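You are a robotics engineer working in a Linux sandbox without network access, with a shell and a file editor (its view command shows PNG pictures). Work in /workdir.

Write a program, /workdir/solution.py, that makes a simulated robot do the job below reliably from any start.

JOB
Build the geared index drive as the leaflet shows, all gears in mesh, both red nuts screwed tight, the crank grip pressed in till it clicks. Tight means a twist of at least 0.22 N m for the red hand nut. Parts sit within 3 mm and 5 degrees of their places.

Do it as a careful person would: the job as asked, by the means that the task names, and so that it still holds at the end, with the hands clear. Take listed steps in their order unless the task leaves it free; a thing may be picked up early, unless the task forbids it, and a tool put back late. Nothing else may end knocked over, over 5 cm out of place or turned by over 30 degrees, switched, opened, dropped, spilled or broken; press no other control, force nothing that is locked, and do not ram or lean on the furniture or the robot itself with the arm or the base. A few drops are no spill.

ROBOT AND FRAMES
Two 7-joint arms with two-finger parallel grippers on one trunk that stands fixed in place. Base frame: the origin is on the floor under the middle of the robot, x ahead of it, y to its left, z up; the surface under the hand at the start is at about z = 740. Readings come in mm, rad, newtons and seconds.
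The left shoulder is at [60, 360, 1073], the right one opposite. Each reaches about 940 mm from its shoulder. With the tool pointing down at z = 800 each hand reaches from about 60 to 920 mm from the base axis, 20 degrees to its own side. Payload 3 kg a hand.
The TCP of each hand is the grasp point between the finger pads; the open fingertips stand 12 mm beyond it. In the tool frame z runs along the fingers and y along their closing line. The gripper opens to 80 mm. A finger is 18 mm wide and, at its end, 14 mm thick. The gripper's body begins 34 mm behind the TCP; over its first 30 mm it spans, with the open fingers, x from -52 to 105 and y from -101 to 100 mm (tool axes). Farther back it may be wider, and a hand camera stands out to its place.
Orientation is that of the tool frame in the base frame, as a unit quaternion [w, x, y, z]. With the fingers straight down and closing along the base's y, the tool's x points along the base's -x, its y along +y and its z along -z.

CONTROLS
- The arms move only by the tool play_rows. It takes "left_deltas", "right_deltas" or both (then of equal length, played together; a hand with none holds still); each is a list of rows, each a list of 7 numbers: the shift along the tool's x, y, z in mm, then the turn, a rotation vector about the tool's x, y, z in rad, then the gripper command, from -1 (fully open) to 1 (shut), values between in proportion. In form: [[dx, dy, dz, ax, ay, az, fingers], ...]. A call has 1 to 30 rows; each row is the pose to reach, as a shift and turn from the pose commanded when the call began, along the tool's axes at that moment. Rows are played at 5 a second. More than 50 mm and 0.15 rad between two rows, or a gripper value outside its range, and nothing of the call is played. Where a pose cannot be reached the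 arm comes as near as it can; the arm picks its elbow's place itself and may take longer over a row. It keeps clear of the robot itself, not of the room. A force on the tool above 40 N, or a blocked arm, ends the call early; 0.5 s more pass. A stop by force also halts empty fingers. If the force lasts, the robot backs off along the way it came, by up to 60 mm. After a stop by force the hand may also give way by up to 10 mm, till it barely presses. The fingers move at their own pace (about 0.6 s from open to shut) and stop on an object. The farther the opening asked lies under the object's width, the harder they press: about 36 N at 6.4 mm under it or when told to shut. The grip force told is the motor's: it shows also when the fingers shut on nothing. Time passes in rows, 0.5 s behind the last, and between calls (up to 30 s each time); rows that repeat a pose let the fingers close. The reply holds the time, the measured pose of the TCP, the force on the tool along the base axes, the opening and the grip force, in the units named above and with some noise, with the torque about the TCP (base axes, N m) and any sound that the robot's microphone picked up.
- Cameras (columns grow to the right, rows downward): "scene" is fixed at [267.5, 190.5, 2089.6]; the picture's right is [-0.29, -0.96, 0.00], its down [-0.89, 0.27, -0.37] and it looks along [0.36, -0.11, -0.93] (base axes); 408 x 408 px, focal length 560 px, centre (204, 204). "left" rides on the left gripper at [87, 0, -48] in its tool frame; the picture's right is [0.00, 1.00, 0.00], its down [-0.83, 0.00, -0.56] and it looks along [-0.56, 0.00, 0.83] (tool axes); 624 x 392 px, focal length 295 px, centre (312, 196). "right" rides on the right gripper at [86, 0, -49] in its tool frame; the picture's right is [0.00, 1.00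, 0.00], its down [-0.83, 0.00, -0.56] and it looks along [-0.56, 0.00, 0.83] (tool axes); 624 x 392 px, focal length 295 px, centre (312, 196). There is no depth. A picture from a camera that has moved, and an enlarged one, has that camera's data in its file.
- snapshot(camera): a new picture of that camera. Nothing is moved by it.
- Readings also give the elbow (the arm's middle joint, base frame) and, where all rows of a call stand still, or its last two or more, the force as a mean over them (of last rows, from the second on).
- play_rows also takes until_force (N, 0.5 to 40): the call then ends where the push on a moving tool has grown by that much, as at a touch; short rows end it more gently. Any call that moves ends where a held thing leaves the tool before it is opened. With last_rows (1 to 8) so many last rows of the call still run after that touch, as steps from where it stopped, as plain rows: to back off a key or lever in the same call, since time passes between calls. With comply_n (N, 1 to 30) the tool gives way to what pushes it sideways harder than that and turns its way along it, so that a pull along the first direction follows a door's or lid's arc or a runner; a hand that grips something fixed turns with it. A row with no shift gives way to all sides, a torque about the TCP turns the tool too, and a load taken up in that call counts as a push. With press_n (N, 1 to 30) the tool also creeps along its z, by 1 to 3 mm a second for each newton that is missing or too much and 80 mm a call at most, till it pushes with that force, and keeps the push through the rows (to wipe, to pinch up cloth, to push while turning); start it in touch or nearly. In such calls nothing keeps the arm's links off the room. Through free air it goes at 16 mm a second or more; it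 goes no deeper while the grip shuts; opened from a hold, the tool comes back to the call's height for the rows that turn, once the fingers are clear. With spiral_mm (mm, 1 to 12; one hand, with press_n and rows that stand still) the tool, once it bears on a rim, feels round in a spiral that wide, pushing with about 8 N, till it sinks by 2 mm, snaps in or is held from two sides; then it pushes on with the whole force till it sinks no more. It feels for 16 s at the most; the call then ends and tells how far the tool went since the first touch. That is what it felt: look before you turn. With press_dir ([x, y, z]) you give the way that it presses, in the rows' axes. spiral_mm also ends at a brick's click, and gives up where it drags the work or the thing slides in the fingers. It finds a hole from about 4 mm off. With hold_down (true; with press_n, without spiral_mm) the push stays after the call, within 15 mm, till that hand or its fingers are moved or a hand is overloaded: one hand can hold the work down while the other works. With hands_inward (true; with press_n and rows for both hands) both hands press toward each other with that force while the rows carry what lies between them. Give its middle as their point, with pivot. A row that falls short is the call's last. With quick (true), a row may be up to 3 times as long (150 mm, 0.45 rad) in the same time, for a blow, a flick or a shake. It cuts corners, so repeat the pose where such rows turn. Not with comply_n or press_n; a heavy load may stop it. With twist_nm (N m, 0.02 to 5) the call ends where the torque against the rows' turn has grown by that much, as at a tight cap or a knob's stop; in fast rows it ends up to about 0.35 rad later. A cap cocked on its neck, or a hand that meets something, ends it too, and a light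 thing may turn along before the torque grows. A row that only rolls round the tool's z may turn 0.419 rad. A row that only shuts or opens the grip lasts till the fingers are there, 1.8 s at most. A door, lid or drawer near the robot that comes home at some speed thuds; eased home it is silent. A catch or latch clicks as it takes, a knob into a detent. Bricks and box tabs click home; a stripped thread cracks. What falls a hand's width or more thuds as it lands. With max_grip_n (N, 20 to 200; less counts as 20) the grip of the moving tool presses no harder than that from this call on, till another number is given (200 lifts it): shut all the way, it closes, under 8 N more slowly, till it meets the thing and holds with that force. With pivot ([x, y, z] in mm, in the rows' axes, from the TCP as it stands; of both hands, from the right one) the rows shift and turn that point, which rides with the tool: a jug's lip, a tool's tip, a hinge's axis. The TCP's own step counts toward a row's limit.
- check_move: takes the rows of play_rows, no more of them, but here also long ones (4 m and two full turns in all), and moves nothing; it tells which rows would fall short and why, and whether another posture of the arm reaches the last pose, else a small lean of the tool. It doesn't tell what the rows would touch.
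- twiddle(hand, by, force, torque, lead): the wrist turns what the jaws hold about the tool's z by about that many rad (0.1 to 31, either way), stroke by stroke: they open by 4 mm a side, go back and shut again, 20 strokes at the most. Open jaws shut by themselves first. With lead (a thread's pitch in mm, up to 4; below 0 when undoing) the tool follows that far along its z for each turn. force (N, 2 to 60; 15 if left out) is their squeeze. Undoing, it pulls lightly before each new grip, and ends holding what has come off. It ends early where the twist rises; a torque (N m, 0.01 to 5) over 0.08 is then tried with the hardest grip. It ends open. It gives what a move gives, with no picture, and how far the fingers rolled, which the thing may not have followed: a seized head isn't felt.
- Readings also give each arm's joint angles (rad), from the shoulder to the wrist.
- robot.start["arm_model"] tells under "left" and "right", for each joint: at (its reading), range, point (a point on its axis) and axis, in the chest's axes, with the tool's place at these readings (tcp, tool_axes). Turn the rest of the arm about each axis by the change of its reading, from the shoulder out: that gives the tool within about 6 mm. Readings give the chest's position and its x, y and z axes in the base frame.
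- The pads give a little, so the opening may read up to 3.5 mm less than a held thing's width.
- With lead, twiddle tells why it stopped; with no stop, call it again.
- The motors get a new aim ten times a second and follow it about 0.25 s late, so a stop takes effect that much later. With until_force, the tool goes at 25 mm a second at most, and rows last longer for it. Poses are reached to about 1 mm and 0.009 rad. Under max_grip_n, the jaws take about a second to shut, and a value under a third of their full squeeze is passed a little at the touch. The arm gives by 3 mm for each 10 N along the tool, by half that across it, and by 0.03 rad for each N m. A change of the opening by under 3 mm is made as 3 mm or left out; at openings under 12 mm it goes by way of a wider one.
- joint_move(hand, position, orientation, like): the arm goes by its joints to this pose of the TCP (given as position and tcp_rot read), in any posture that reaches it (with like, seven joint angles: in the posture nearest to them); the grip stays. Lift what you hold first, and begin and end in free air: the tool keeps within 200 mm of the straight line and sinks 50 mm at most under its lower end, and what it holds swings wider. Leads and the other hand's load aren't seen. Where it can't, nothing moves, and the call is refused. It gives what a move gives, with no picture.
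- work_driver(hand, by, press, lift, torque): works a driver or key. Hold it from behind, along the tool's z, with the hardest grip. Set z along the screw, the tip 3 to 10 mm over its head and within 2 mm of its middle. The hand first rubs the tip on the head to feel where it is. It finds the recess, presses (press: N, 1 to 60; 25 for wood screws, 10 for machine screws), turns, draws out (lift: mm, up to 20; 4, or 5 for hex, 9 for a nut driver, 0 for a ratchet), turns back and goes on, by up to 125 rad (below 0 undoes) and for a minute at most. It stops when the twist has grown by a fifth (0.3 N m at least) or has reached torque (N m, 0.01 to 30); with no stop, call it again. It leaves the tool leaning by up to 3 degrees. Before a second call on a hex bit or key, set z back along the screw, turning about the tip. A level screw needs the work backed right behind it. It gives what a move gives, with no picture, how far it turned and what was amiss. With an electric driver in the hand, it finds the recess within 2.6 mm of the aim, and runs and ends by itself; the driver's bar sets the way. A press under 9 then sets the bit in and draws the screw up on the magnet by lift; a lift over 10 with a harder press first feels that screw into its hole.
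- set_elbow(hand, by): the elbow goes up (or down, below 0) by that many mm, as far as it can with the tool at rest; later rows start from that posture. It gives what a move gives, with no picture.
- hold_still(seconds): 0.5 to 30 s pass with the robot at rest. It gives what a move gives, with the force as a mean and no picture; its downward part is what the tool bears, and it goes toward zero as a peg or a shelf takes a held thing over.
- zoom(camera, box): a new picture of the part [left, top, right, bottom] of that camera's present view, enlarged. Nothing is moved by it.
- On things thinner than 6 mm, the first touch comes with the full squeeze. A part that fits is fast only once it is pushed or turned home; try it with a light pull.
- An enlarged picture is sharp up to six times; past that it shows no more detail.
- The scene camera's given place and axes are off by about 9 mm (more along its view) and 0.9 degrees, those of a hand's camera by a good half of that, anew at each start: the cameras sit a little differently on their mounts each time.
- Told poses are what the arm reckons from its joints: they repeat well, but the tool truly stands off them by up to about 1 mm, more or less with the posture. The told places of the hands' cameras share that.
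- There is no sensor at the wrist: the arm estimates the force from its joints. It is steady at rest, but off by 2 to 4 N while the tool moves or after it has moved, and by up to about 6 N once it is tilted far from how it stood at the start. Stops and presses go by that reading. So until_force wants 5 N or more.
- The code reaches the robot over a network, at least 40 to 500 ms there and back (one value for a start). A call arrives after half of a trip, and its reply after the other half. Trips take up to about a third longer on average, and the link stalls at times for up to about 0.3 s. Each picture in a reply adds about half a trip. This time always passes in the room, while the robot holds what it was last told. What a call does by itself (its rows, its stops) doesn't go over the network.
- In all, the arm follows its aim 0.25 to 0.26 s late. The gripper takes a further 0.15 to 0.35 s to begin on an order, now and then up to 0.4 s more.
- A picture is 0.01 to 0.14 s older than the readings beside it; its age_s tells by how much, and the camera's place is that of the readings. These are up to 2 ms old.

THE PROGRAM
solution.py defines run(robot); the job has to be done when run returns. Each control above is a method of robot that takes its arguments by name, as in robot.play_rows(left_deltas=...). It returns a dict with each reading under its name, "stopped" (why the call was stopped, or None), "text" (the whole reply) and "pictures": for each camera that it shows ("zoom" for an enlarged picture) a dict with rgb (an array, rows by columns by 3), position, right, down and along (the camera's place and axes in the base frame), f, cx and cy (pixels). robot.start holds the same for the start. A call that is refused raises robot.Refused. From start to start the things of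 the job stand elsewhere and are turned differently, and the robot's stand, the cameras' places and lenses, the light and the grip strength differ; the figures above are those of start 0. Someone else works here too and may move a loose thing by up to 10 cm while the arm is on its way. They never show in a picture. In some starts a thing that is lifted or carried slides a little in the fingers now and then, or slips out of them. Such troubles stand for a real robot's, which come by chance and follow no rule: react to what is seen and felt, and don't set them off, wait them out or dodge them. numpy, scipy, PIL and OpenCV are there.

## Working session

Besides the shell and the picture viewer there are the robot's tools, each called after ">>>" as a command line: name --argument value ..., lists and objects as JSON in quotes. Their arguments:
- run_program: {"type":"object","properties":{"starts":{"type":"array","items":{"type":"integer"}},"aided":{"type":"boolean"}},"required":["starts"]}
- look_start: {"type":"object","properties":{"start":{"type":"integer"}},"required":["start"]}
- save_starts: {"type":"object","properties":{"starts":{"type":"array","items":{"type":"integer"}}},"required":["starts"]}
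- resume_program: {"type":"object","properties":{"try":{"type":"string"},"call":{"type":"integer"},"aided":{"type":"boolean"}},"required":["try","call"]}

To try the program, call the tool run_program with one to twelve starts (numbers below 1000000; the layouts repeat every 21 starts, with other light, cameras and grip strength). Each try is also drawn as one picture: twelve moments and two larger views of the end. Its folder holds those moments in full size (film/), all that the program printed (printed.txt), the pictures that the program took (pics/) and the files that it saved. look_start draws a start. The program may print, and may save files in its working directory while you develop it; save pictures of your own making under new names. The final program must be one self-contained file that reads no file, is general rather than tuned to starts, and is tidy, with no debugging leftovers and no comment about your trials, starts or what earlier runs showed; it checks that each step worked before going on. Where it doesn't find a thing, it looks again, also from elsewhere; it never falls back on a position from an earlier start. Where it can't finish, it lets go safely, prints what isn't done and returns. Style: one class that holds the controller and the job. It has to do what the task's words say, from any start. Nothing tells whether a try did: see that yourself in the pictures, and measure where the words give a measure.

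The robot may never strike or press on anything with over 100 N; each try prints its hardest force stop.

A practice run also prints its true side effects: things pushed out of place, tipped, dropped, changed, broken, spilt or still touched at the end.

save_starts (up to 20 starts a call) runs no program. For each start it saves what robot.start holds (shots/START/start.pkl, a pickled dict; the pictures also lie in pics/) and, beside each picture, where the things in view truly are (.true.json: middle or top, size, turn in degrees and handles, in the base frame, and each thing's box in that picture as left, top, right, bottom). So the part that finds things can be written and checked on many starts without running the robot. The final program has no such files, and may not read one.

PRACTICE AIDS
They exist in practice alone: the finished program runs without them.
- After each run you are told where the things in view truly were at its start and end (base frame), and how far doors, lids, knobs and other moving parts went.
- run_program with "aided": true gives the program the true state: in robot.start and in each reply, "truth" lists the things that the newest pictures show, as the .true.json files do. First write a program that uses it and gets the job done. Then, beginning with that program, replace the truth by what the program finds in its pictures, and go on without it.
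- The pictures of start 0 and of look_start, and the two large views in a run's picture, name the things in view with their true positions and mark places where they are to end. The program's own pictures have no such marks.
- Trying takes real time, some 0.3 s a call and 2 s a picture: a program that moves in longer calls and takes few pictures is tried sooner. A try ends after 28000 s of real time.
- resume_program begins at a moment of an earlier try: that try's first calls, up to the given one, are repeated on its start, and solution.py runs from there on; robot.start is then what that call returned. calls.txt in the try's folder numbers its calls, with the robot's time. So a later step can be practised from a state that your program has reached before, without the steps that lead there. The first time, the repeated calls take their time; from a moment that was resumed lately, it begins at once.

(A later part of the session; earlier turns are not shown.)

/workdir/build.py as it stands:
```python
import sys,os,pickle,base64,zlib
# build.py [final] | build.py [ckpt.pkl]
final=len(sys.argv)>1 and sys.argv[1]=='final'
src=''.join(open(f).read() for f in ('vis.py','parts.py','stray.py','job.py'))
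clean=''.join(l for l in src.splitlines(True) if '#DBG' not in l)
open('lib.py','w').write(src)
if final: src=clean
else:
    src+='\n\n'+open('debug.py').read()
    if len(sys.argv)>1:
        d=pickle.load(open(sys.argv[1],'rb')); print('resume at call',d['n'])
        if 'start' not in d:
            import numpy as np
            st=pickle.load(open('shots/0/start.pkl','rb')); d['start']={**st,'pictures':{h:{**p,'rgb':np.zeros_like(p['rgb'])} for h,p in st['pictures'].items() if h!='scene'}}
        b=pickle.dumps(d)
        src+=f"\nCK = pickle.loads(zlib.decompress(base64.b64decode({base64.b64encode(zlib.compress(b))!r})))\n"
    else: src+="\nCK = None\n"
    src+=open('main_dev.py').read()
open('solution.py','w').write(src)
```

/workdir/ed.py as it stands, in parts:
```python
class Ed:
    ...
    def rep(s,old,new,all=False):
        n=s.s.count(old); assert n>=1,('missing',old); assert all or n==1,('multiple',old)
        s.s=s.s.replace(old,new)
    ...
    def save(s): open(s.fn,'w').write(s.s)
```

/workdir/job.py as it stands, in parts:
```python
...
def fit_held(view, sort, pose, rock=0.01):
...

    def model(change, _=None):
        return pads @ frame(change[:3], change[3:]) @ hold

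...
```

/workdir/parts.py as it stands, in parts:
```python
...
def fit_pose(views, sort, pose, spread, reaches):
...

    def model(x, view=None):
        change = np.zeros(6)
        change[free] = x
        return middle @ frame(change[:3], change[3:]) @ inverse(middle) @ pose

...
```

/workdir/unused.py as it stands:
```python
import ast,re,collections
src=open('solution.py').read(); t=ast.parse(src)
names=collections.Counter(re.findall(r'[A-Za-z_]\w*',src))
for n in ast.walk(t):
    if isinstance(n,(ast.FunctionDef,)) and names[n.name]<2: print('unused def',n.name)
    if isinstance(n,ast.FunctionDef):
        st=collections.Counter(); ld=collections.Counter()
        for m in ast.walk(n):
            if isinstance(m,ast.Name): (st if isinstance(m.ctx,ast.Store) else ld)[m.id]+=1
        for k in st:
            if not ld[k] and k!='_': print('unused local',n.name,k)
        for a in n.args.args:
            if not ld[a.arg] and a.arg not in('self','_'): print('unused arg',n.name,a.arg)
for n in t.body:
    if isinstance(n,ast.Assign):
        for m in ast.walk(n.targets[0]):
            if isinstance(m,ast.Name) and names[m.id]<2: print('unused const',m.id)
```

```bash
cd /workdir && sed -n 1,300p solution.py
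```

```text
"""Builds the geared index drive with two arms and their hand cameras.

Parts are found and measured by fitting the edges of their known shapes to the pictures. Each is looked at
before it is taken, again in the fingers, and once more in its place; one that gets away is searched for.
"""
from itertools import product
from types import SimpleNamespace

import cv2
import numpy as np
from scipy.ndimage import maximum_filter1d
from scipy.optimize import least_squares
from scipy.spatial.transform import Rotation


# ---------------------------------------------------------------- poses (4 x 4, mm)

def frame(at=(0, 0, 0), turn=(0, 0, 0)):
    """Pose from a position and a rotation vector."""
    pose = np.eye(4)
    pose[:3, :3] = cv2.Rodrigues(np.array(turn, float))[0]
    pose[:3, 3] = at
    return pose


def flat(x, y, z, yaw=0.0):
    """Upright pose, turned by yaw about the vertical."""
    return frame((x, y, z), (0, 0, yaw))


def inverse(pose):
    out = np.eye(4)
    out[:3, :3] = pose[:3, :3].T
    out[:3, 3] = -pose[:3, :3].T @ pose[:3, 3]
    return out


def apply(pose, points):
    return np.asarray(points, float) @ pose[:3, :3].T + pose[:3, 3]


def turn_of(pose):
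    return Rotation.from_matrix(pose[:3, :3]).as_rotvec()


def yaw_of(pose):
    return np.arctan2(pose[1, 0], pose[0, 0])


def lean_of(pose):
    return np.arccos(np.clip(pose[2, 2], -1, 1))


def wrap(angle, period=2 * np.pi):
    return (angle + period / 2) % period - period / 2


def norm(vector):
    return np.linalg.norm(vector, axis=-1)


# ---------------------------------------------------------------- shapes

def circle(radius, at=(0, 0)):
    a = np.linspace(0, 2 * np.pi, 48, endpoint=False)
    return np.c_[np.cos(a), np.sin(a)] * radius + at


def oblong(length, width, at=(0, 0)):
    return np.array([[1, 1], [-1, 1], [-1, -1], [1, -1]]) * [length / 2, width / 2] + at


def prism(outline, low, high, holes=(), rims=(0, 1), sides=True):
    """An outline drawn up from low to high; rims and sides name the edges that show."""
    origin = outline.min(0) - 1
    cell = max(0.2, np.ptp(outline, axis=0).max() / 700)
    size = np.ceil((outline.max(0) + 1 - origin) / cell).astype(int)
    mask = np.zeros(size[::-1], np.uint8)
    for ring, value in [(outline, 1)] + [(hole, 0) for hole in holes]:
        cv2.fillPoly(mask, [np.round((ring - origin) / cell * 16).astype(np.int32)], value, shift=4)
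    mask = cv2.erode(mask, np.ones((3, 3), np.uint8), iterations=2)
    return SimpleNamespace(outline=outline, holes=list(holes), low=low, high=high, rims=rims, sides=sides,
                           origin=origin, cell=cell, mask=mask, profile=None)


def turned(profile):
    """A shape turned from (z, radius) points: discs to hide what is behind it, and the profile for its outline."""
    discs = [prism(circle(min(a[1], b[1])), a[0], b[0], rims=(), sides=False)
             for a, b in zip(profile, profile[1:]) if b[0] - a[0] > 2]
    discs[0].profile = np.array(profile, float)
    return discs


def silhouette(profile, eye, step):
    """Points and tangents on the outline of a turned shape."""
    lengths = np.r_[0, np.cumsum(norm(np.diff(profile, axis=0)))]
    z, radii = (np.interp(np.union1d(lengths, np.arange(step / 2, lengths[-1], step)), lengths, v) for v in profile.T)
    rings = np.outer(radii, np.exp(1j * np.linspace(0, 2 * np.pi, max(24, int(60 / step)), endpoint=False)))
    mesh = np.dstack([rings.real, rings.imag, z[:, None] + 0 * rings.real])
    up, around = np.diff(mesh, axis=0), np.roll(mesh, -1, 1) - mesh
    facing = (np.cross(around[:-1] + around[1:], up) * (eye - mesh[:-1])).sum(2) > 0
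    sides, rims = facing != np.roll(facing, 1, 1), facing[1:] != facing[:-1]
    tangents = np.vstack([up[sides], around[1:-1][rims]])
    return np.vstack([(mesh[:-1] + up / 2)[sides], (mesh + around / 2)[1:-1][rims]]), tangents / norm(tangents)[:, None]


def ring_samples(ring, step):
    """Evenly spaced points and tangents round a closed line."""
    sides = np.roll(ring, -1, 0) - ring
    lengths = norm(sides)
    ends = np.cumsum(lengths)
    count = max(16, int(ends[-1] / step))
    along = (np.arange(count) + 0.5) * ends[-1] / count
    i = np.searchsorted(ends, along)
    tangents = sides[i] / lengths[i, None]
    return ring[i] + tangents * (along - ends[i] + lengths[i])[:, None], tangents


def edges_of(solids, eye, step):
    """Points and tangents on the edges of a shape, as seen from eye (in the shape's frame)."""
    points, tangents = [], []
    for solid in solids:
        if solid.profile is not None:
            p, t = silhouette(solid.profile, eye, step)
            points.append(p)
            tangents.append(t)
        for rim in solid.rims:
            for ring in [solid.outline] + solid.holes:
                p, t = ring_samples(ring, step)
                points.append(np.c_[p, np.full(len(p), (solid.low, solid.high)[rim])])
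                tangents.append(np.c_[t, np.zeros(len(t))])
        if not solid.sides:
            continue
        feet = solid.outline
        if len(feet) > 4:
            sides, rays = np.roll(feet, -1, 0) - feet, eye[:2] - feet
            facing = sides[:, 0] * rays[:, 1] > sides[:, 1] * rays[:, 0]
            feet = feet[facing != np.roll(facing, 1)]
        z = np.arange(solid.low + step, solid.high - step / 2, step)
        for foot in feet:
            points.append(np.c_[np.tile(foot, (len(z), 1)), z])
            tangents.append(np.tile([0., 0, 1], (len(z), 1)))
    return np.vstack(points), np.vstack(tangents)


def hidden(points, eye, solids):
    """Which points have one of the solids between them and the eye (all in the solids' frame)."""
    rays = eye - points
    rays[np.abs(rays) < 1e-6] = 1e-6
    out = np.zeros(len(points), bool)
    for solid in solids:
        a = (np.r_[solid.origin, solid.low + 0.3] - points) / rays
        b = (np.r_[solid.outline.max(0), solid.high - 0.3] - points) / rays
        enter = np.minimum(a, b).max(1).clip(0, None)
        leave = np.maximum(a, b).min(1).clip(None, 1)
        i = np.flatnonzero((leave > enter) & ~out)
        t = enter[i, None] + (leave - enter)[i, None] * np.linspace(0, 1, 24)
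        steps = points[i, None, :2] + t[..., None] * rays[i, None, :2]
        cells = np.rint((steps - solid.origin) / solid.cell).astype(int)
        rows, columns = solid.mask.shape
        out[i] = solid.mask[cells[..., 1].clip(0, rows - 1), cells[..., 0].clip(0, columns - 1)].any(1)
    return out


# ---------------------------------------------------------------- pictures

def make_view(picture, mount=np.eye(4), blockers=()):
    """A picture with its camera's told pose, its corrected pose and what may hide things in it."""
    told = np.eye(4)
    axes = np.c_[picture["right"], picture["down"], picture["along"]]
    told[:3, :3] = Rotation.from_matrix(axes).as_matrix()
    told[:3, 3] = picture["position"]
    image = cv2.GaussianBlur(picture["rgb"].astype(np.float32), (0, 0), 0.8)
    return SimpleNamespace(image=image, told=told, pose=told @ mount, f=picture["f"], blockers=list(blockers),
                           centre=np.array([picture["cx"], picture["cy"]]) - 0.5, size=np.array(image.shape[1::-1]))


def project(view, points):
    local = apply(inverse(view.pose), points)
    return view.centre + view.f * local[..., :2] / local[..., 2:].clip(1, None)


def sample(image, pixels):
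    pixels = np.ascontiguousarray(pixels, np.float32)
    return cv2.remap(image, pixels, None, cv2.INTER_LINEAR, borderMode=cv2.BORDER_REPLICATE)


def in_sight(view, points, margin=4):
    """Which world points lie inside the picture with nothing known in front of them."""
    pixels = project(view, points)
    seen = np.all((pixels > margin) & (pixels < view.size - 1 - margin), axis=1)
    for solids, pose in view.blockers:
        back = inverse(pose)
        seen[seen] = ~hidden(apply(back, points[seen]), apply(back, view.pose[:3, 3]), solids)
    return seen


def visible_edges(view, solids, pose, spacing=5):
    """The shape's edge points that the view shows, their pixels and normals, and which run across the shape's x."""
    eye = apply(inverse(pose), view.pose[:3, 3])
    points, tangents = edges_of(solids, eye, max(0.6, spacing * norm(eye) / view.f))
    seen = in_sight(view, apply(pose, points))
    seen[seen] = ~hidden(points[seen], eye, solids)
    points, tangents = points[seen], tangents[seen]
    pixels = project(view, apply(pose, points))
    along = project(view, apply(pose, points + 0.1 * tangents)) - pixels
    along /= norm(along)[:, None] + 1e-9
    return points, pixels, np.c_[-along[:, 1], along[:, 0]], np.abs(tangents[:, 1]) > 0.6


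def edge_profiles(view, pixels, normals, reach):
    """Contrast across each edge point, in whole pixels out to reach on either side."""
    steps = np.arange(-reach - 1, reach + 2)
    line = pixels[:, None] + normals[:, None] * steps[:, None]
    side = normals[:, None, ::-1] * [1.2, -1.2]
    colour = (sample(view.image, line - side) + sample(view.image, line) + sample(view.image, line + side)) / 3
    return norm(colour[:, 2:] - colour[:, :-2]) / np.sqrt(colour[:, 1:-1].mean(2) + 40)


def nearest_edges(view, pixels, normals, reach):
    """Offset to the likeliest picture edge along each normal, and a weight that is 0 where none shows."""
    contrast = edge_profiles(view, pixels, normals, reach + 1)
    before, middle, after = contrast[:, :-2], contrast[:, 1:-1], contrast[:, 2:]
    steps = np.arange(-reach, reach + 1)
    merit = np.sqrt(middle) * ((middle >= before) & (middle > after)) * np.exp(-(steps / reach) ** 2)
    rows, i = np.arange(len(pixels)), merit.argmax(1)
    a, b, c = before[rows, i], middle[rows, i], after[rows, i]
    offsets = steps[i] + (0.5 * (a - c) / np.minimum(a - 2 * b + c, -1e-6)).clip(-0.5, 0.5)
    return offsets, ((b - 0.3) / 0.9).clip(0, 1) * (merit[rows, i] > 0)


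def edge_field(image):
    """The direction of the edge at each pixel as a doubled angle (cosine, sine), fading where the edge is weak."""
    gx, gy = (cv2.Sobel(image, cv2.CV_32F, *d, scale=0.25) for d in ((1, 0), (0, 1)))
    doubled = ((gx + 1j * gy) ** 2).sum(2)
    strength = np.sqrt(np.abs(doubled) / (image.mean(2) + 40))
    doubled *= np.minimum(1, strength / 1.5) / (np.abs(doubled) + 1e-6)
    return np.float32(np.dstack([doubled.real, doubled.imag]))


def likely_poses(view, solids, poses, shifts, count):
    """Of all the poses, each moved by all the shifts, those whose edges suit the picture best."""
    scale = min(1.0, 1.5 * norm(poses[0][:3, 3] - view.pose[:3, 3]) / view.f)
    small = cv2.resize(view.image, None, fx=scale, fy=scale, interpolation=cv2.INTER_AREA)
    field = cv2.GaussianBlur(edge_field(small), (0, 0), 0.8)
    found = []
    for pose in poses:
        points, _, normals, _ = visible_edges(view, solids, pose, 2 / scale)
        if len(points) > 8:
            pixels = (project(view, apply(pose, points) + shifts[:, None]) + 0.5) * scale - 0.5
            scores = ((sample(field, pixels) @ [1, 1j]) * (normals @ [1, -1j]) ** 2).real.sum(1) / (len(points) + 20)
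            found.append((scores.max(), frame(shifts[scores.argmax()]) @ pose))
    return [pose for _, pose in sorted(found, key=lambda f: -f[0])[:count]]


def fit_edges(views, solids, model, spread, reaches):
    """Fit parameters so that the shape's edges lie on those in the views.

    model(x, view) gives the shape's pose in that view; x starts at zero, within about spread.
    reaches are the search widths of the rounds in mm. Returns x and the share of edges that were met,
    in which those along and those across the shape count alike.
    """
    spread = np.array(spread, float)
    x = np.zeros(len(spread))
    share = 0.0
    for reach in reaches:
        slopes, rows = [], []
        for view in views:
            pose = model(x, view)
            points, pixels, normals, across = visible_edges(view, solids, pose)
            if len(points) < 8:
                continue
            world = apply(pose, points)
            per_mm = view.f / np.median(apply(inverse(view.pose), world)[:, 2])
            width = int(np.clip(round(reach * per_mm), 2, 60))
            offsets, weight = nearest_edges(view, pixels, normals, width)
            moved = [project(view, apply(model(x + d, view), points)) - pixels for d in np.diag(spread * 1e-3)]
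            slopes.append(np.array([(m * normals).sum(1) * 1e3 for m in moved]).T)
            rows.append([offsets, weight, np.full(len(points), 0.3 * width), across])
        if not slopes:
            return x, 0.0
        slope, (miss, weight, scale, across) = np.vstack(slopes), np.hstack(rows)
        step = np.zeros(len(x))
        for _ in range(6):
            w = weight / (1 + ((miss - slope @ step) / scale) ** 2) ** 2 / (2 * scale) ** 2
            step = np.linalg.solve((slope.T * w) @ slope + np.eye(len(x)), slope.T @ (w * miss) - x / spread)
        x = x + step * spread
        met = (np.abs(miss - slope @ step) < 1.6 * scale) * np.minimum(1, 2 * weight)
        share = np.sqrt(np.prod([met[across == side].sum() / (np.sum(across == side) + 1) for side in (0, 1)]))
    return x, share


# ---------------------------------------------------------------- the kit

def gear(teeth, holes=()):
    """A module 4 gear wheel with a tooth on its x axis."""
    flank = np.array([(-5.1, 2.65), (-2.5, 2.75), (0, 2.45), (2, 1.8), (3.6, 1.0)]) + [2 * teeth, 0]
    tooth = np.vstack([flank * [1, -1], flank[::-1]]) @ [1, 1j]
    ring = np.concatenate([tooth * np.exp(2j * np.pi * k / teeth) for k in range(teeth)])
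    return prism(np.c_[ring.real, ring.imag], 0, 12, holes, sides=False)
```

```bash
cd /workdir && grep -n "fit_edges" vis.py parts.py stray.py job.py && python - <<'E'
from ed import Ed
e=Ed('vis.py')
e.rep("model(x, view) gives the shape's pose in that view; x starts","model(x) gives the shape's pose; x starts")
e.rep('''        slopes, rows = [], []
        for view in views:
            pose = model(x, view)
''','''        pose, slopes, rows = model(x), [], []
        for view in views:
''')
e.rep("model(x + d, view)","model(x + d)")
e.save()
e=Ed('parts.py'); e.rep("def model(x, view=None):","def model(x):"); e.save()
e=Ed('job.py'); e.rep("def model(change, _=None):","def model(change):"); e.save()
E
python build.py final && python unused.py && sed -n 300,692p solution.py
```

```text
vis.py:256:def fit_edges(views, solids, model, spread, reaches):
parts.py:204:    x, share = fit_edges(views, sort.solids, model, spread[free], reaches)
job.py:138:    change, share = fit_edges([view], sort.solids, model, spread, (3, 2, 1, 0.6, 0.4))
unused def __init__


def lobed():
    a = np.linspace(0, 2 * np.pi, 72, endpoint=False)
    return np.c_[np.cos(a), np.sin(a)] * (16.45 + 1.95 * np.cos(6 * a))[:, None]


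def ring_mark(radius, z, at=(0, 0)):
    return prism(circle(radius, at), z - 0.1, z, rims=(1,), sides=False)


def surface_points(solids, step=4.0):
    """Points over a shape's sides and tops, for keeping clear of it."""
    points = []
    for solid in solids:
        ring = ring_samples(solid.outline, step)[0]
        for z in np.linspace(solid.low, solid.high, int((solid.high - solid.low) / 7) + 2):
            points.append(np.c_[ring, np.full(len(ring), z)])
        stride = int(2 * step / solid.cell)
        top = np.argwhere(solid.mask[::stride, ::stride])[:, ::-1] * stride * solid.cell + solid.origin
        points.append(np.c_[top, np.full(len(top), solid.high)])
    return np.vstack(points)


def grasp(width, floor, middle, step=None, first=0.0):
    """Jaws across width, with their tips at height floor and their hold about height middle.

    The closing line lies at first plus any multiple of step degrees (any way if None).
    """
    angles = np.radians(first + np.arange(0, 360, step or 15))
    return SimpleNamespace(width=width, floor=floor, middle=middle, angles=angles)


def kind(name, solids, face, colour, folds, grasps=()):
    """A sort of thing. face indexes the solid whose top is looked for; it looks the same in folds turns (0: round)."""
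    cloud = surface_points(solids)
    corners = len(solids[face].outline)
    pitch = 2 * np.pi / (corners // 10 if corners > 100 else max(2, folds))
    height, radius = max(solid.high for solid in solids), norm(cloud[:, :2]).max()
    return SimpleNamespace(name=name, solids=solids, face=solids[face], colour=np.array(colour), folds=folds,
                           pitch=pitch, grasps=grasps, cloud=cloud, height=height, radius=radius,
                           middle=np.array([0, 0, height / 2]), extent=np.hypot(radius, height / 2))


# Pins of the base, from the middle of its top: x, y, height.
LEFT_STUD, MIDDLE_AXLE, INDEX_AXLE, RIGHT_STUD = (-112, 20, 72), (-45, 20, 52), (39, 20, 52), (118, 20, 72)
CRANK_AXLE = (-81, -42.35, 44)
PINS = LEFT_STUD, MIDDLE_AXLE, INDEX_AXLE, RIGHT_STUD, CRANK_AXLE
BASE_HEIGHT, BOARD_HEIGHT = 18.0, 9.0
BORE = circle(4.2)

# Colours are log(R/G), log(B/G) and log brightness, each less the bench top's.
BASE = kind("base", [prism(oblong(315.9, 206.3), -18, -6.2, sides=False),
                     prism(oblong(289.4, 179.7), -6.2, -0.5, rims=(1,), sides=False)]
            + [prism(circle(4, pin[:2]), 0, pin[2] - 1) for pin in PINS]
            + [ring_mark(3, pin[2], pin[:2]) for pin in PINS], 0, (0.26, -0.45, 0.45), 1)
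BOARD = kind("peg board", [prism(oblong(195, 125), 0, BOARD_HEIGHT)], 0, (0.3, -0.44, 0.08), 2)
BOARD.cloud = np.vstack([BOARD.cloud, list(product((-63, -57, -3, 3, 57, 63), (-35, -30, 30, 35), (16, 23)))])
WHITE_SPACER = kind("white spacer", [prism(circle(11.93), 0, 8, [BORE])], 0, (0.18, -0.18, 0.62), 0,
                    [grasp(24, 2, 5)])
BLUE_SPACER = kind("blue spacer", [prism(circle(11.93), 0, 21, [BORE])], 0, (-0.27, 0.27, -0.16), 0,
                   [grasp(24, 6, 13)])
MIDDLE_GEAR = kind("middle gear", [gear(24), prism(oblong(17.8, 17.8), 12, 24, [BORE])],
                   0, (0.27, -0.54, 0.3), 4, [grasp(18, 13.5, 19, 90)])
CRANK_GEAR = kind("crank gear", [gear(12), prism(circle(12.95), 12, 28),
                                 prism(oblong(17.8, 17.8), 28, 40, [BORE])],
                  0, (0.56, -0.55, -0.14), 4, [grasp(18, 29.5, 35, 90), grasp(26, 14, 21), grasp(54, 2.2, 7, 30, 15)])
PINION = kind("pinion", [gear(12, [oblong(18.8, 18.8)])], 0, (0.45, -0.39, -0.41), 4,
              [grasp(54, 2.2, 7, 30, 15)])
INDEX_GEAR = kind("index gear", [gear(30), prism(circle(14.95), 12, 23.5, [BORE])]
                  + [prism(apply(flat(0, 0, 0, k * np.pi / 3), np.c_[oblong(14.8, 3.7, (42, 0)), np.zeros(4)])[:, :2],
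                           11.9, 12, rims=(1,), sides=False) for k in range(6)],
                  0, (0.23, -0.37, 0.45), 6, [grasp(30, 13.5, 18.5)])
PILLAR = kind("pillar", [prism(circle(9.95), 0, 45, [circle(4.4)])], 0, (0.38, -0.47, 0.2), 0,
              [grasp(20, 31, 38)])
BRIDGE = kind("bridge", [prism(oblong(261.5, 27.8), 0.3, 12, [circle(4.5, (x, 0)) for x in (-115, -48, 36, 115)])],
              0, (0.56, -0.51, -0.05), 1, [grasp(28, 2.2, 7, 180, 90)])
NUT = kind("nut", [prism(circle(9.1), 0, 6.6, rims=(0,)), prism(lobed(), 6.6, 18.4), ring_mark(5.5, 19)],
           1, (0.97, -0.34, -0.12), 6, [grasp(33, 4, 12, 60, 30)])
ARM = kind("crank arm", [prism(oblong(57.8, 31.8), 0, 12, [oblong(18.9, 18.9, (-13, 0)), oblong(8.6, 8.6, (17, 0))])],
           0, (0.25, -0.39, 0.38), 1, [grasp(32, 2.2, 7, 180, 90), grasp(58, 2.2, 7, 180)])
GRIP = kind("crank grip", turned([(0, 0), (0, 3.1), (0.8, 3.9), (10, 3.9), (10, 8), (13.9, 8), (19.1, 10.45),
                                  (38.9, 10.45), (40.5, 9.3), (42, 6.2), (42, 0)])
            + [prism(circle(10.2), 38.5, 40, rims=(), sides=False)], -1, (0.4, -0.35, -0.62), 0, [grasp(21, 24, 31)])

# The fitted crank arm hangs down a little at its outer end.
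DROOP = frame((-13, 0, 6), (0, 0.066, 0)) @ frame((13, 0, -6))

SQUARE_FITS = "pinion", "crank arm", "crank grip"
SLEEVES = "white spacer", "blue spacer", "pillar"
ON_BOARD = *SLEEVES, "crank grip"
TWO_FACED = *SLEEVES, "pinion", "bridge", "crank arm"
BIG_GEARS = "middle gear", "index gear"
BROAD = *BIG_GEARS, "bridge"

# The greatest lean in degrees from which a part rights itself, then the leans at which it stays lying.
RESTING = {"white spacer": (45, 90), "blue spacer": (30, 90), "pillar": (10, 90), "nut": (26, 41, 90, 180),
           "crank gear": (48, 125), "crank grip": (10, 90), "middle gear": (76,), "index gear": (76,)}


# ---------------------------------------------------------------- finding things

def tones(image):
    logs = np.log(image + 6)
    return np.dstack([logs[..., 0] - logs[..., 1], logs[..., 2] - logs[..., 1], np.log(image.mean(2) + 6)])


def bench_tones(view):
    """The view's colours measured against those of the blue bench top."""
    colours = tones(view.image)
    blueness = colours[..., 1] - colours[..., 0]
    return colours - np.median(colours[blueness > np.percentile(blueness, 97) - 0.25], axis=0)


def is_bench(colours):
    return (np.abs(colours[..., 1] - colours[..., 0]) < 0.3) & (colours[..., 2] > -1.0)


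def likeness(colours, colour):
    return np.exp(-0.5 * (((colours - colour) / [0.11, 0.11, 0.35]) ** 2).sum(-1))


def plan_view(view, z, cell):
    """A level grid of world points at height z under the view, their pixels, and which are in the picture."""
    eye, along = view.pose[:3, 3], view.pose[:3, 2]
    centre = eye + along * (z - eye[2]) / along[2]
    steps = np.arange(-1, 1, cell / (1.1 * (eye[2] - z) + 40)) * (1.1 * (eye[2] - z) + 40)
    points = np.stack([*np.meshgrid(centre[0] + steps, centre[1] + steps), np.full((len(steps),) * 2, z)], -1)
    pixels = project(view, points)
    inside = np.all((pixels > 1) & (pixels < view.size - 2), axis=-1)
    return points, pixels, inside


def candidates(view, sort, level, count=4):
    """Likely upright poses of a thing whose origin is at height level, by its top's outline and colour."""
    cell = 1.2 if sort.radius < 70 else 2.0
    face = sort.face
    points, pixels, inside = plan_view(view, level + face.high, cell)
    colours = sample(bench_tones(view), pixels)
    layers = np.dstack([edge_field(sample(view.image, pixels)), likeness(colours, sort.colour)])
    layers = cv2.GaussianBlur(np.float32(layers * inside[..., None]), (0, 0), 0.8)
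    rim, tangents = (np.vstack(v) @ [1, 1j] for v in zip(*(ring_samples(r, cell) for r in [face.outline] + face.holes)))
    stride = max(1, int(cell / face.cell))
    top = (np.argwhere(face.mask[::stride, ::stride])[:, ::-1] * stride * face.cell + face.origin) @ [1, 1j]
    half = int(np.abs(rim).max() / cell) + 2
    yaws = np.arange(0, sort.pitch, 1.6 / half) if sort.folds else [0.0]
    best, best_yaw = np.full(inside.shape, -9.0), np.zeros(inside.shape)
    for yaw in yaws:
        turn = np.exp(1j * yaw)
        pattern = np.zeros((2 * half + 1, 2 * half + 1, 3), np.float32)
        normals = -(tangents * turn) ** 2
        for layer, spots, values in ((0, rim, normals.real), (1, rim, normals.imag), (2, top, 0.6)):
            spots = spots * turn / cell + half * (1 + 1j)
            np.add.at(pattern[..., layer], (np.rint(spots.imag).astype(int), np.rint(spots.real).astype(int)),
                      values / len(spots))
        score = np.pad(cv2.matchTemplate(layers, pattern, cv2.TM_CCORR), half)
        best_yaw[score > best] = yaw
        best = np.maximum(best, score)
    found = []
    for _ in range(count):
        row, column = np.unravel_index(best.argmax(), best.shape)
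        if best[row, column] < 0.45:
            break
        found.append(flat(*points[row, column, :2], level, best_yaw[row, column]))
        cv2.circle(best, (int(column), int(row)), min(half, 15), -9, -1)
    return found


def top_likeness(view, sort, pose):
    """How well the colour of the thing's top, where it shows, suits its sort."""
    face = sort.face
    stride = max(1, int(np.sqrt(face.mask.sum() / 300)))
    top = np.argwhere(face.mask[::stride, ::stride])[:, ::-1] * stride * face.cell + face.origin
    top = np.c_[top, np.full(len(top), face.high)]
    top = apply(pose, top[~hidden(top, apply(inverse(pose), view.pose[:3, 3]), sort.solids)])
    top = top[in_sight(view, top)]
    if len(top) < 20:
        return 0.0
    colour = np.median(sample(bench_tones(view), project(view, top)[None])[0], axis=0)
    return likeness(colour, sort.colour)


def fit_pose(views, sort, pose, spread, reaches):
    """Refine a pose; spread is how far it may be off along and about the world's x, y and z."""
    spread = np.array(spread, float)
    free, middle = np.flatnonzero(spread), frame(apply(pose, sort.middle))

    def model(x):
        change = np.zeros(6)
        change[free] = x
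        return middle @ frame(change[:3], change[3:]) @ inverse(middle) @ pose

    x, share = fit_edges(views, sort.solids, model, spread[free], reaches)
    return model(x), share


def hub_evidence(views, sort, pose):
    """How many more of the edges inside a thing's outline (hub, holes, marks) show than would by chance."""
    total = 0.0
    for view in views:
        close = max(1, 0.4 * view.f / norm(pose[:3, 3] - view.pose[:3, 3]))
        points, pixels, normals, _ = visible_edges(view, sort.solids, pose, 1.5 * close)
        hub = norm(points[:, :2]) < sort.radius - 12
        if hub.any():
            offsets, weight = nearest_edges(view, pixels[hub], normals[hub], int(3 * close))
            total += np.sum((np.abs(offsets) < close) * np.minimum(1, 2 * weight) - 0.35)
    return total


def fit_any_turn(views, sort, pose, spread, reaches):
    """Refine a pose, trying each turn in which the outline alone looks the same."""
    starts = product((0, 6, -6, 12, -12) if sort is BRIDGE else (0,), (0, 0.35, -0.35) if sort is NUT else (0,))
    pose, share = max((fit_pose(views, sort, pose @ flat(x, 0, 0, a), spread, reaches) for x, a in starts),
                      key=lambda fit: fit[1])
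    turns = np.arange(sort.pitch, 2 * np.pi / sort.folds - 0.01, sort.pitch) if sort.folds else []
    if share < 0.4 or not len(turns):
        return pose, share
    other = max((pose @ flat(0, 0, 0, turn) for turn in turns), key=lambda turned: hub_evidence(views, sort, turned))
    fit = fit_pose(views, sort, other, spread, reaches[-2:])
    if sort.folds == 1:
        return fit if fit[1] > share + 0.01 else (pose, share)
    return fit if hub_evidence(views, sort, fit[0]) > hub_evidence(views, sort, pose) + 4 else (pose, share)


def find(view, sort, level):
    """Things of this sort standing at this level in the view, as (merit, pose), the best first."""
    found = []
    for pose in candidates(view, sort, level):
        pose, share = fit_any_turn([view], sort, pose, (3, 3, 1.5, 0, 0, 0.05), (3, 2, 1.5))
        if share > 0.45 and in_sight(view, apply(pose, sort.cloud)).mean() > 0.6:
            found.append((share * top_likeness(view, sort, pose) ** 0.3, pose))
    return sorted(found, key=lambda f: -f[0])


# ---------------------------------------------------------------- finding things that have fallen

def fill_hull(canvas, view, points, value):
    points = points[apply(inverse(view.pose), points)[:, 2] > 15]
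    if len(points) > 2:
        cv2.fillConvexPoly(canvas, cv2.convexHull(np.int32(project(view, points).round())), value)


def corners_of(solid):
    return np.vstack([np.c_[solid.outline, np.full(len(solid.outline), z)] for z in (solid.low, solid.high)])


def signs_of(view, sort, top, leaflet):
    """Per pixel, from -1 to 1, how much it is like this sort and unlike the known things; 0 where there's no telling.

    top and leaflet are points that outline the bench top and the leaflet.
    """
    owner, plain = np.zeros(view.size[::-1], np.uint8), [1]
    fill_hull(owner, view, top, 1)
    fill_hull(owner, view, leaflet, 0)
    solids = [(solid, pose) for solids, pose in view.blockers for solid in solids]
    for i, (solid, pose) in enumerate(sorted(solids, key=lambda s: apply(s[1], (0, 0, s[0].high))[2]), 2):
        is_finger = any(solid is finger for finger in view.fingers)
        fill_hull(owner, view, apply(pose, corners_of(solid)), 0 if is_finger else i)
        plain += [i] * (solid is BASE.solids[1] or solid is BOARD.face)
    colours, unlike = bench_tones(view), np.zeros(owner.shape)
    for i in np.unique(owner):
        unlike[owner == i] = norm((colours[owner == i] - np.median(colours[owner == i], axis=0)) / [0.05, 0.07, 0.4])
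    square, plain = np.ones((7, 7), np.uint8), np.isin(owner, plain)
    inner = plain & (cv2.erode(owner, square) == cv2.dilate(owner, square))
    edges = cv2.morphologyEx(norm(edge_field(view.image)) * inner, cv2.MORPH_CLOSE, np.ones((15, 15), np.uint8))
    like = np.exp(-0.5 * (((colours - sort.colour + [0, 0, 0.25]) / [0.16, 0.2, 0.7]) ** 4).sum(-1))
    odd = np.where(plain, np.maximum(unlike - 1, 2 * edges - 0.6), unlike / 3 - 1).clip(0, 1)
    signs = np.where(plain, 2 * like * odd - 1, like * (0.3 + odd) - 0.3)
    return np.float32(signs * (owner > 0))


def support(views, points, blur):
    """The views' mean sign at each world point, blurred by so many pixels."""
    total = 0
    for view in views:
        signs = np.pad(cv2.GaussianBlur(view.signs, (0, 0), blur), 1)
        pixels = (project(view, points) + 1.5).clip(0, view.size + 1).astype(int)
        total = total + signs[pixels[..., 1], pixels[..., 0]]
    return total / len(views)


def likely_spots(views, sort, top, count):
    """Places over the bench top where the views show something of this sort, the likeliest first."""
    low, high = top.min(0), top.max(0) + [0, 0, 100]
    grid = np.stack(np.meshgrid(*(np.arange(a + 5, b, 5) for a, b in zip(low, high))), -1).reshape(-1, 3)
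    blurs = 4, np.clip(sort.radius / 2.5, 4, 12)
    merit = np.mean([support(views, grid, blur) for blur in blurs], axis=0) - (grid[:, 2] - low[2]) / 600
    spots = []
    while len(spots) < count and merit.max() > 0.15 / len(views):
        near = (norm(grid - grid[merit.argmax()]) < 1.5 * sort.extent) & (merit > 0.7 * merit.max())
        spots.append(grid[near].mean(0) if sort.name in BROAD else grid[merit.argmax()])
        merit[norm(grid[:, :2] - spots[-1][:2]) < min(sort.radius, 40) + 10] = -9
    return spots


def patch_of(view, spot, radius, cell):
    """The part of a view round a spot at cell mm a pixel, with edge directions and signs as its layers."""
    scale = cell * view.f / norm(spot - view.pose[:3, 3])
    half = int(radius / cell)
    steps = np.arange(-half, half + 1) * scale
    middle = project(view, spot)
    pixels = np.dstack(np.meshgrid(middle[0] + steps, middle[1] + steps))
    inside = np.all((pixels > 1) & (pixels < view.size - 2), axis=-1)
    image, signs = (sample(cv2.GaussianBlur(layer, (0, 0), 0.4 * scale), pixels) for layer in (view.image, view.signs))
    layers = cv2.GaussianBlur(np.float32(np.dstack([edge_field(image), signs]) * inside[..., None]), (0, 0), 1.0)
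    return SimpleNamespace(pose=view.pose, f=view.f / scale, centre=(view.centre - middle) / scale + half,
                           size=np.array([2 * half + 1] * 2), blockers=[], layers=layers, cell=cell)


def match(patch, sort, pose, shifts):
    """How well the thing's edges and silhouette suit the patch, for each shift of the pose."""
    _, pixels, normals, _ = visible_edges(patch, sort.solids, pose, 1.5)
    if len(pixels) < 8:
        return np.zeros(len(shifts))
    pattern, cover = np.zeros(patch.layers.shape, np.float32), np.zeros(patch.size, np.uint8)
    for solid in sort.solids:
        fill_hull(cover, patch, apply(pose, corners_of(solid)), 1)
    columns, rows = np.rint(pixels).astype(int).T
    doubled = (normals @ [1, 1j]) ** 2 / (len(pixels) + 10)
    np.add.at(pattern, (rows, columns), np.c_[doubled.real, doubled.imag, np.zeros(len(pixels))])
    pattern[..., 2] = cover * 0.4 * patch.cell ** 2 / (sort.radius * (sort.radius + 1.5 * sort.height))
    left, top, width, height = cv2.boundingRect(np.uint8(pattern.any(2)))
    scores = np.pad(cv2.matchTemplate(patch.layers, pattern[top:top + height, left:left + width], cv2.TM_CCORR), 1)
    middle = apply(pose, sort.middle)
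    moved = project(patch, middle + shifts) - project(patch, middle) + [left + 1, top + 1]
    return sample(scores, moved[None])[0]


def tumbled_poses(views, sort, spot, level, count):
    """Poses of any attitude near a spot that suit the views, by a random search that narrows."""
    chance = np.random.default_rng(0)
    levers = np.array([norm(np.cross(sort.cloud - sort.middle, axis)).max() for axis in np.eye(3)])
    turns = Rotation.random(400, random_state=0).as_rotvec()
    rounds = [(400, 1, 10 + sort.extent / 2, 2.0), (40, 6, 6, 1.4), (20, 6, 3, 1.0)]
    if sort.name in BROAD:
        turns = np.vstack([turns, [(0, 0, yaw) for yaw in np.arange(0, sort.pitch, 0.05)]])
        rounds[:1] = (500, 1, 36, 4.0), (30, 6, 16, 3.0), (25, 6, 10, 2.0)
    found = [(0, frame(spot, turn) @ frame(-sort.middle)) for turn in turns]
    for keep, copies, width, cell in rounds:
        patches = [patch_of(view, spot, min(2.5 * sort.extent + 20, sort.extent + 90), cell) for view in views]
        shifts = np.array(list(product(np.arange(-width, width + 0.1, max(cell, width / 8)), repeat=3)))
        seeds, found = distinct(sort, found, keep, 2 * cell * (copies > 1)), []
        for pose, copy in product(seeds, range(copies)):
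            pose = pose @ frame(sort.middle, chance.normal(0, 2 * cell / levers * (copy > 0))) @ frame(-sort.middle)
            sunk = level - 3 - apply(pose, sort.cloud)[:, 2].min() - shifts[:, 2]
            merit = np.mean([match(patch, sort, pose, shifts) for patch in patches], axis=0) - sunk.clip(0, None) / 30
            found.append((merit.max(), frame(shifts[merit.argmax()]) @ pose))
    return distinct(sort, found, count, 3)


def distinct(sort, found, count, apart):
    """The best poses of (merit, pose) pairs that differ from each other by so many mm."""
    poses = []
    for _, pose in sorted(found, key=lambda f: -f[0]):
        pose = right_way_up(sort, pose)
        if len(poses) < count and (not apart or all(unlikeness(sort, pose, other) > apart for other in poses)):
            poses.append(pose)
    return poses


def flipped(sort, pose):
    """The thing turned over, with its main body staying where it is."""
    return pose @ frame((0, 0, sort.face.low + sort.face.high), (np.pi, 0, 0))


def right_way_up(sort, pose):
    """A thing whose two faces are alike never lies upside down."""
    return flipped(sort, pose) if sort.name in TWO_FACED and pose[2, 2] < 0 else pose


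def unlikeness(sort, one, other):
    """How far apart two poses are in mm, apart from a turn about the thing's own axis if that hardly shows."""
    ends = [(0, 0, sort.middle[2] + z) for z in (-sort.radius, sort.radius)]
    ends += [(sort.radius, 0, 0)] * (sort.folds == 1)
    return norm(apply(one, ends) - apply(other, ends)).max()


def find_tumbled(views, sort, spot, level):
    """The pose near a spot, of any attitude, that suits the views best, and the share of its edges that show."""
    spread = 4, 4, 4, *[min(0.2, 5 / sort.radius)] * 3
    fits = [fit_pose(views, sort, pose, spread, (3, 2, 1.5)) for pose in tumbled_poses(views, sort, spot, level, 8)]
    fits = [fit_any_turn(views, sort, pose, spread, (2, 1.5, 1)) for pose, _ in sorted(fits, key=lambda f: -f[1])[:3]]
    pose, share = max(fits, key=lambda fit: fit[1])
    if sort.name in BIG_GEARS:
        turns = np.arange(0, 2 * np.pi / sort.folds - 0.01, sort.pitch)
        poses = [side @ flat(0, 0, 0, turn) for side in (pose, flipped(sort, pose)) for turn in turns]
        pose = max(poses, key=lambda pose: hub_evidence(views, sort, pose))
        pose, share = fit_pose(views, sort, pose, spread, (2, 1.5, 1))
    return right_way_up(sort, pose), share


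# ---------------------------------------------------------------- the hand
```

```bash
cd /workdir && cp solution.py final_v1.py && cp job.py job_v7.py && python -c "import solution"
```

```text
(no output)
```

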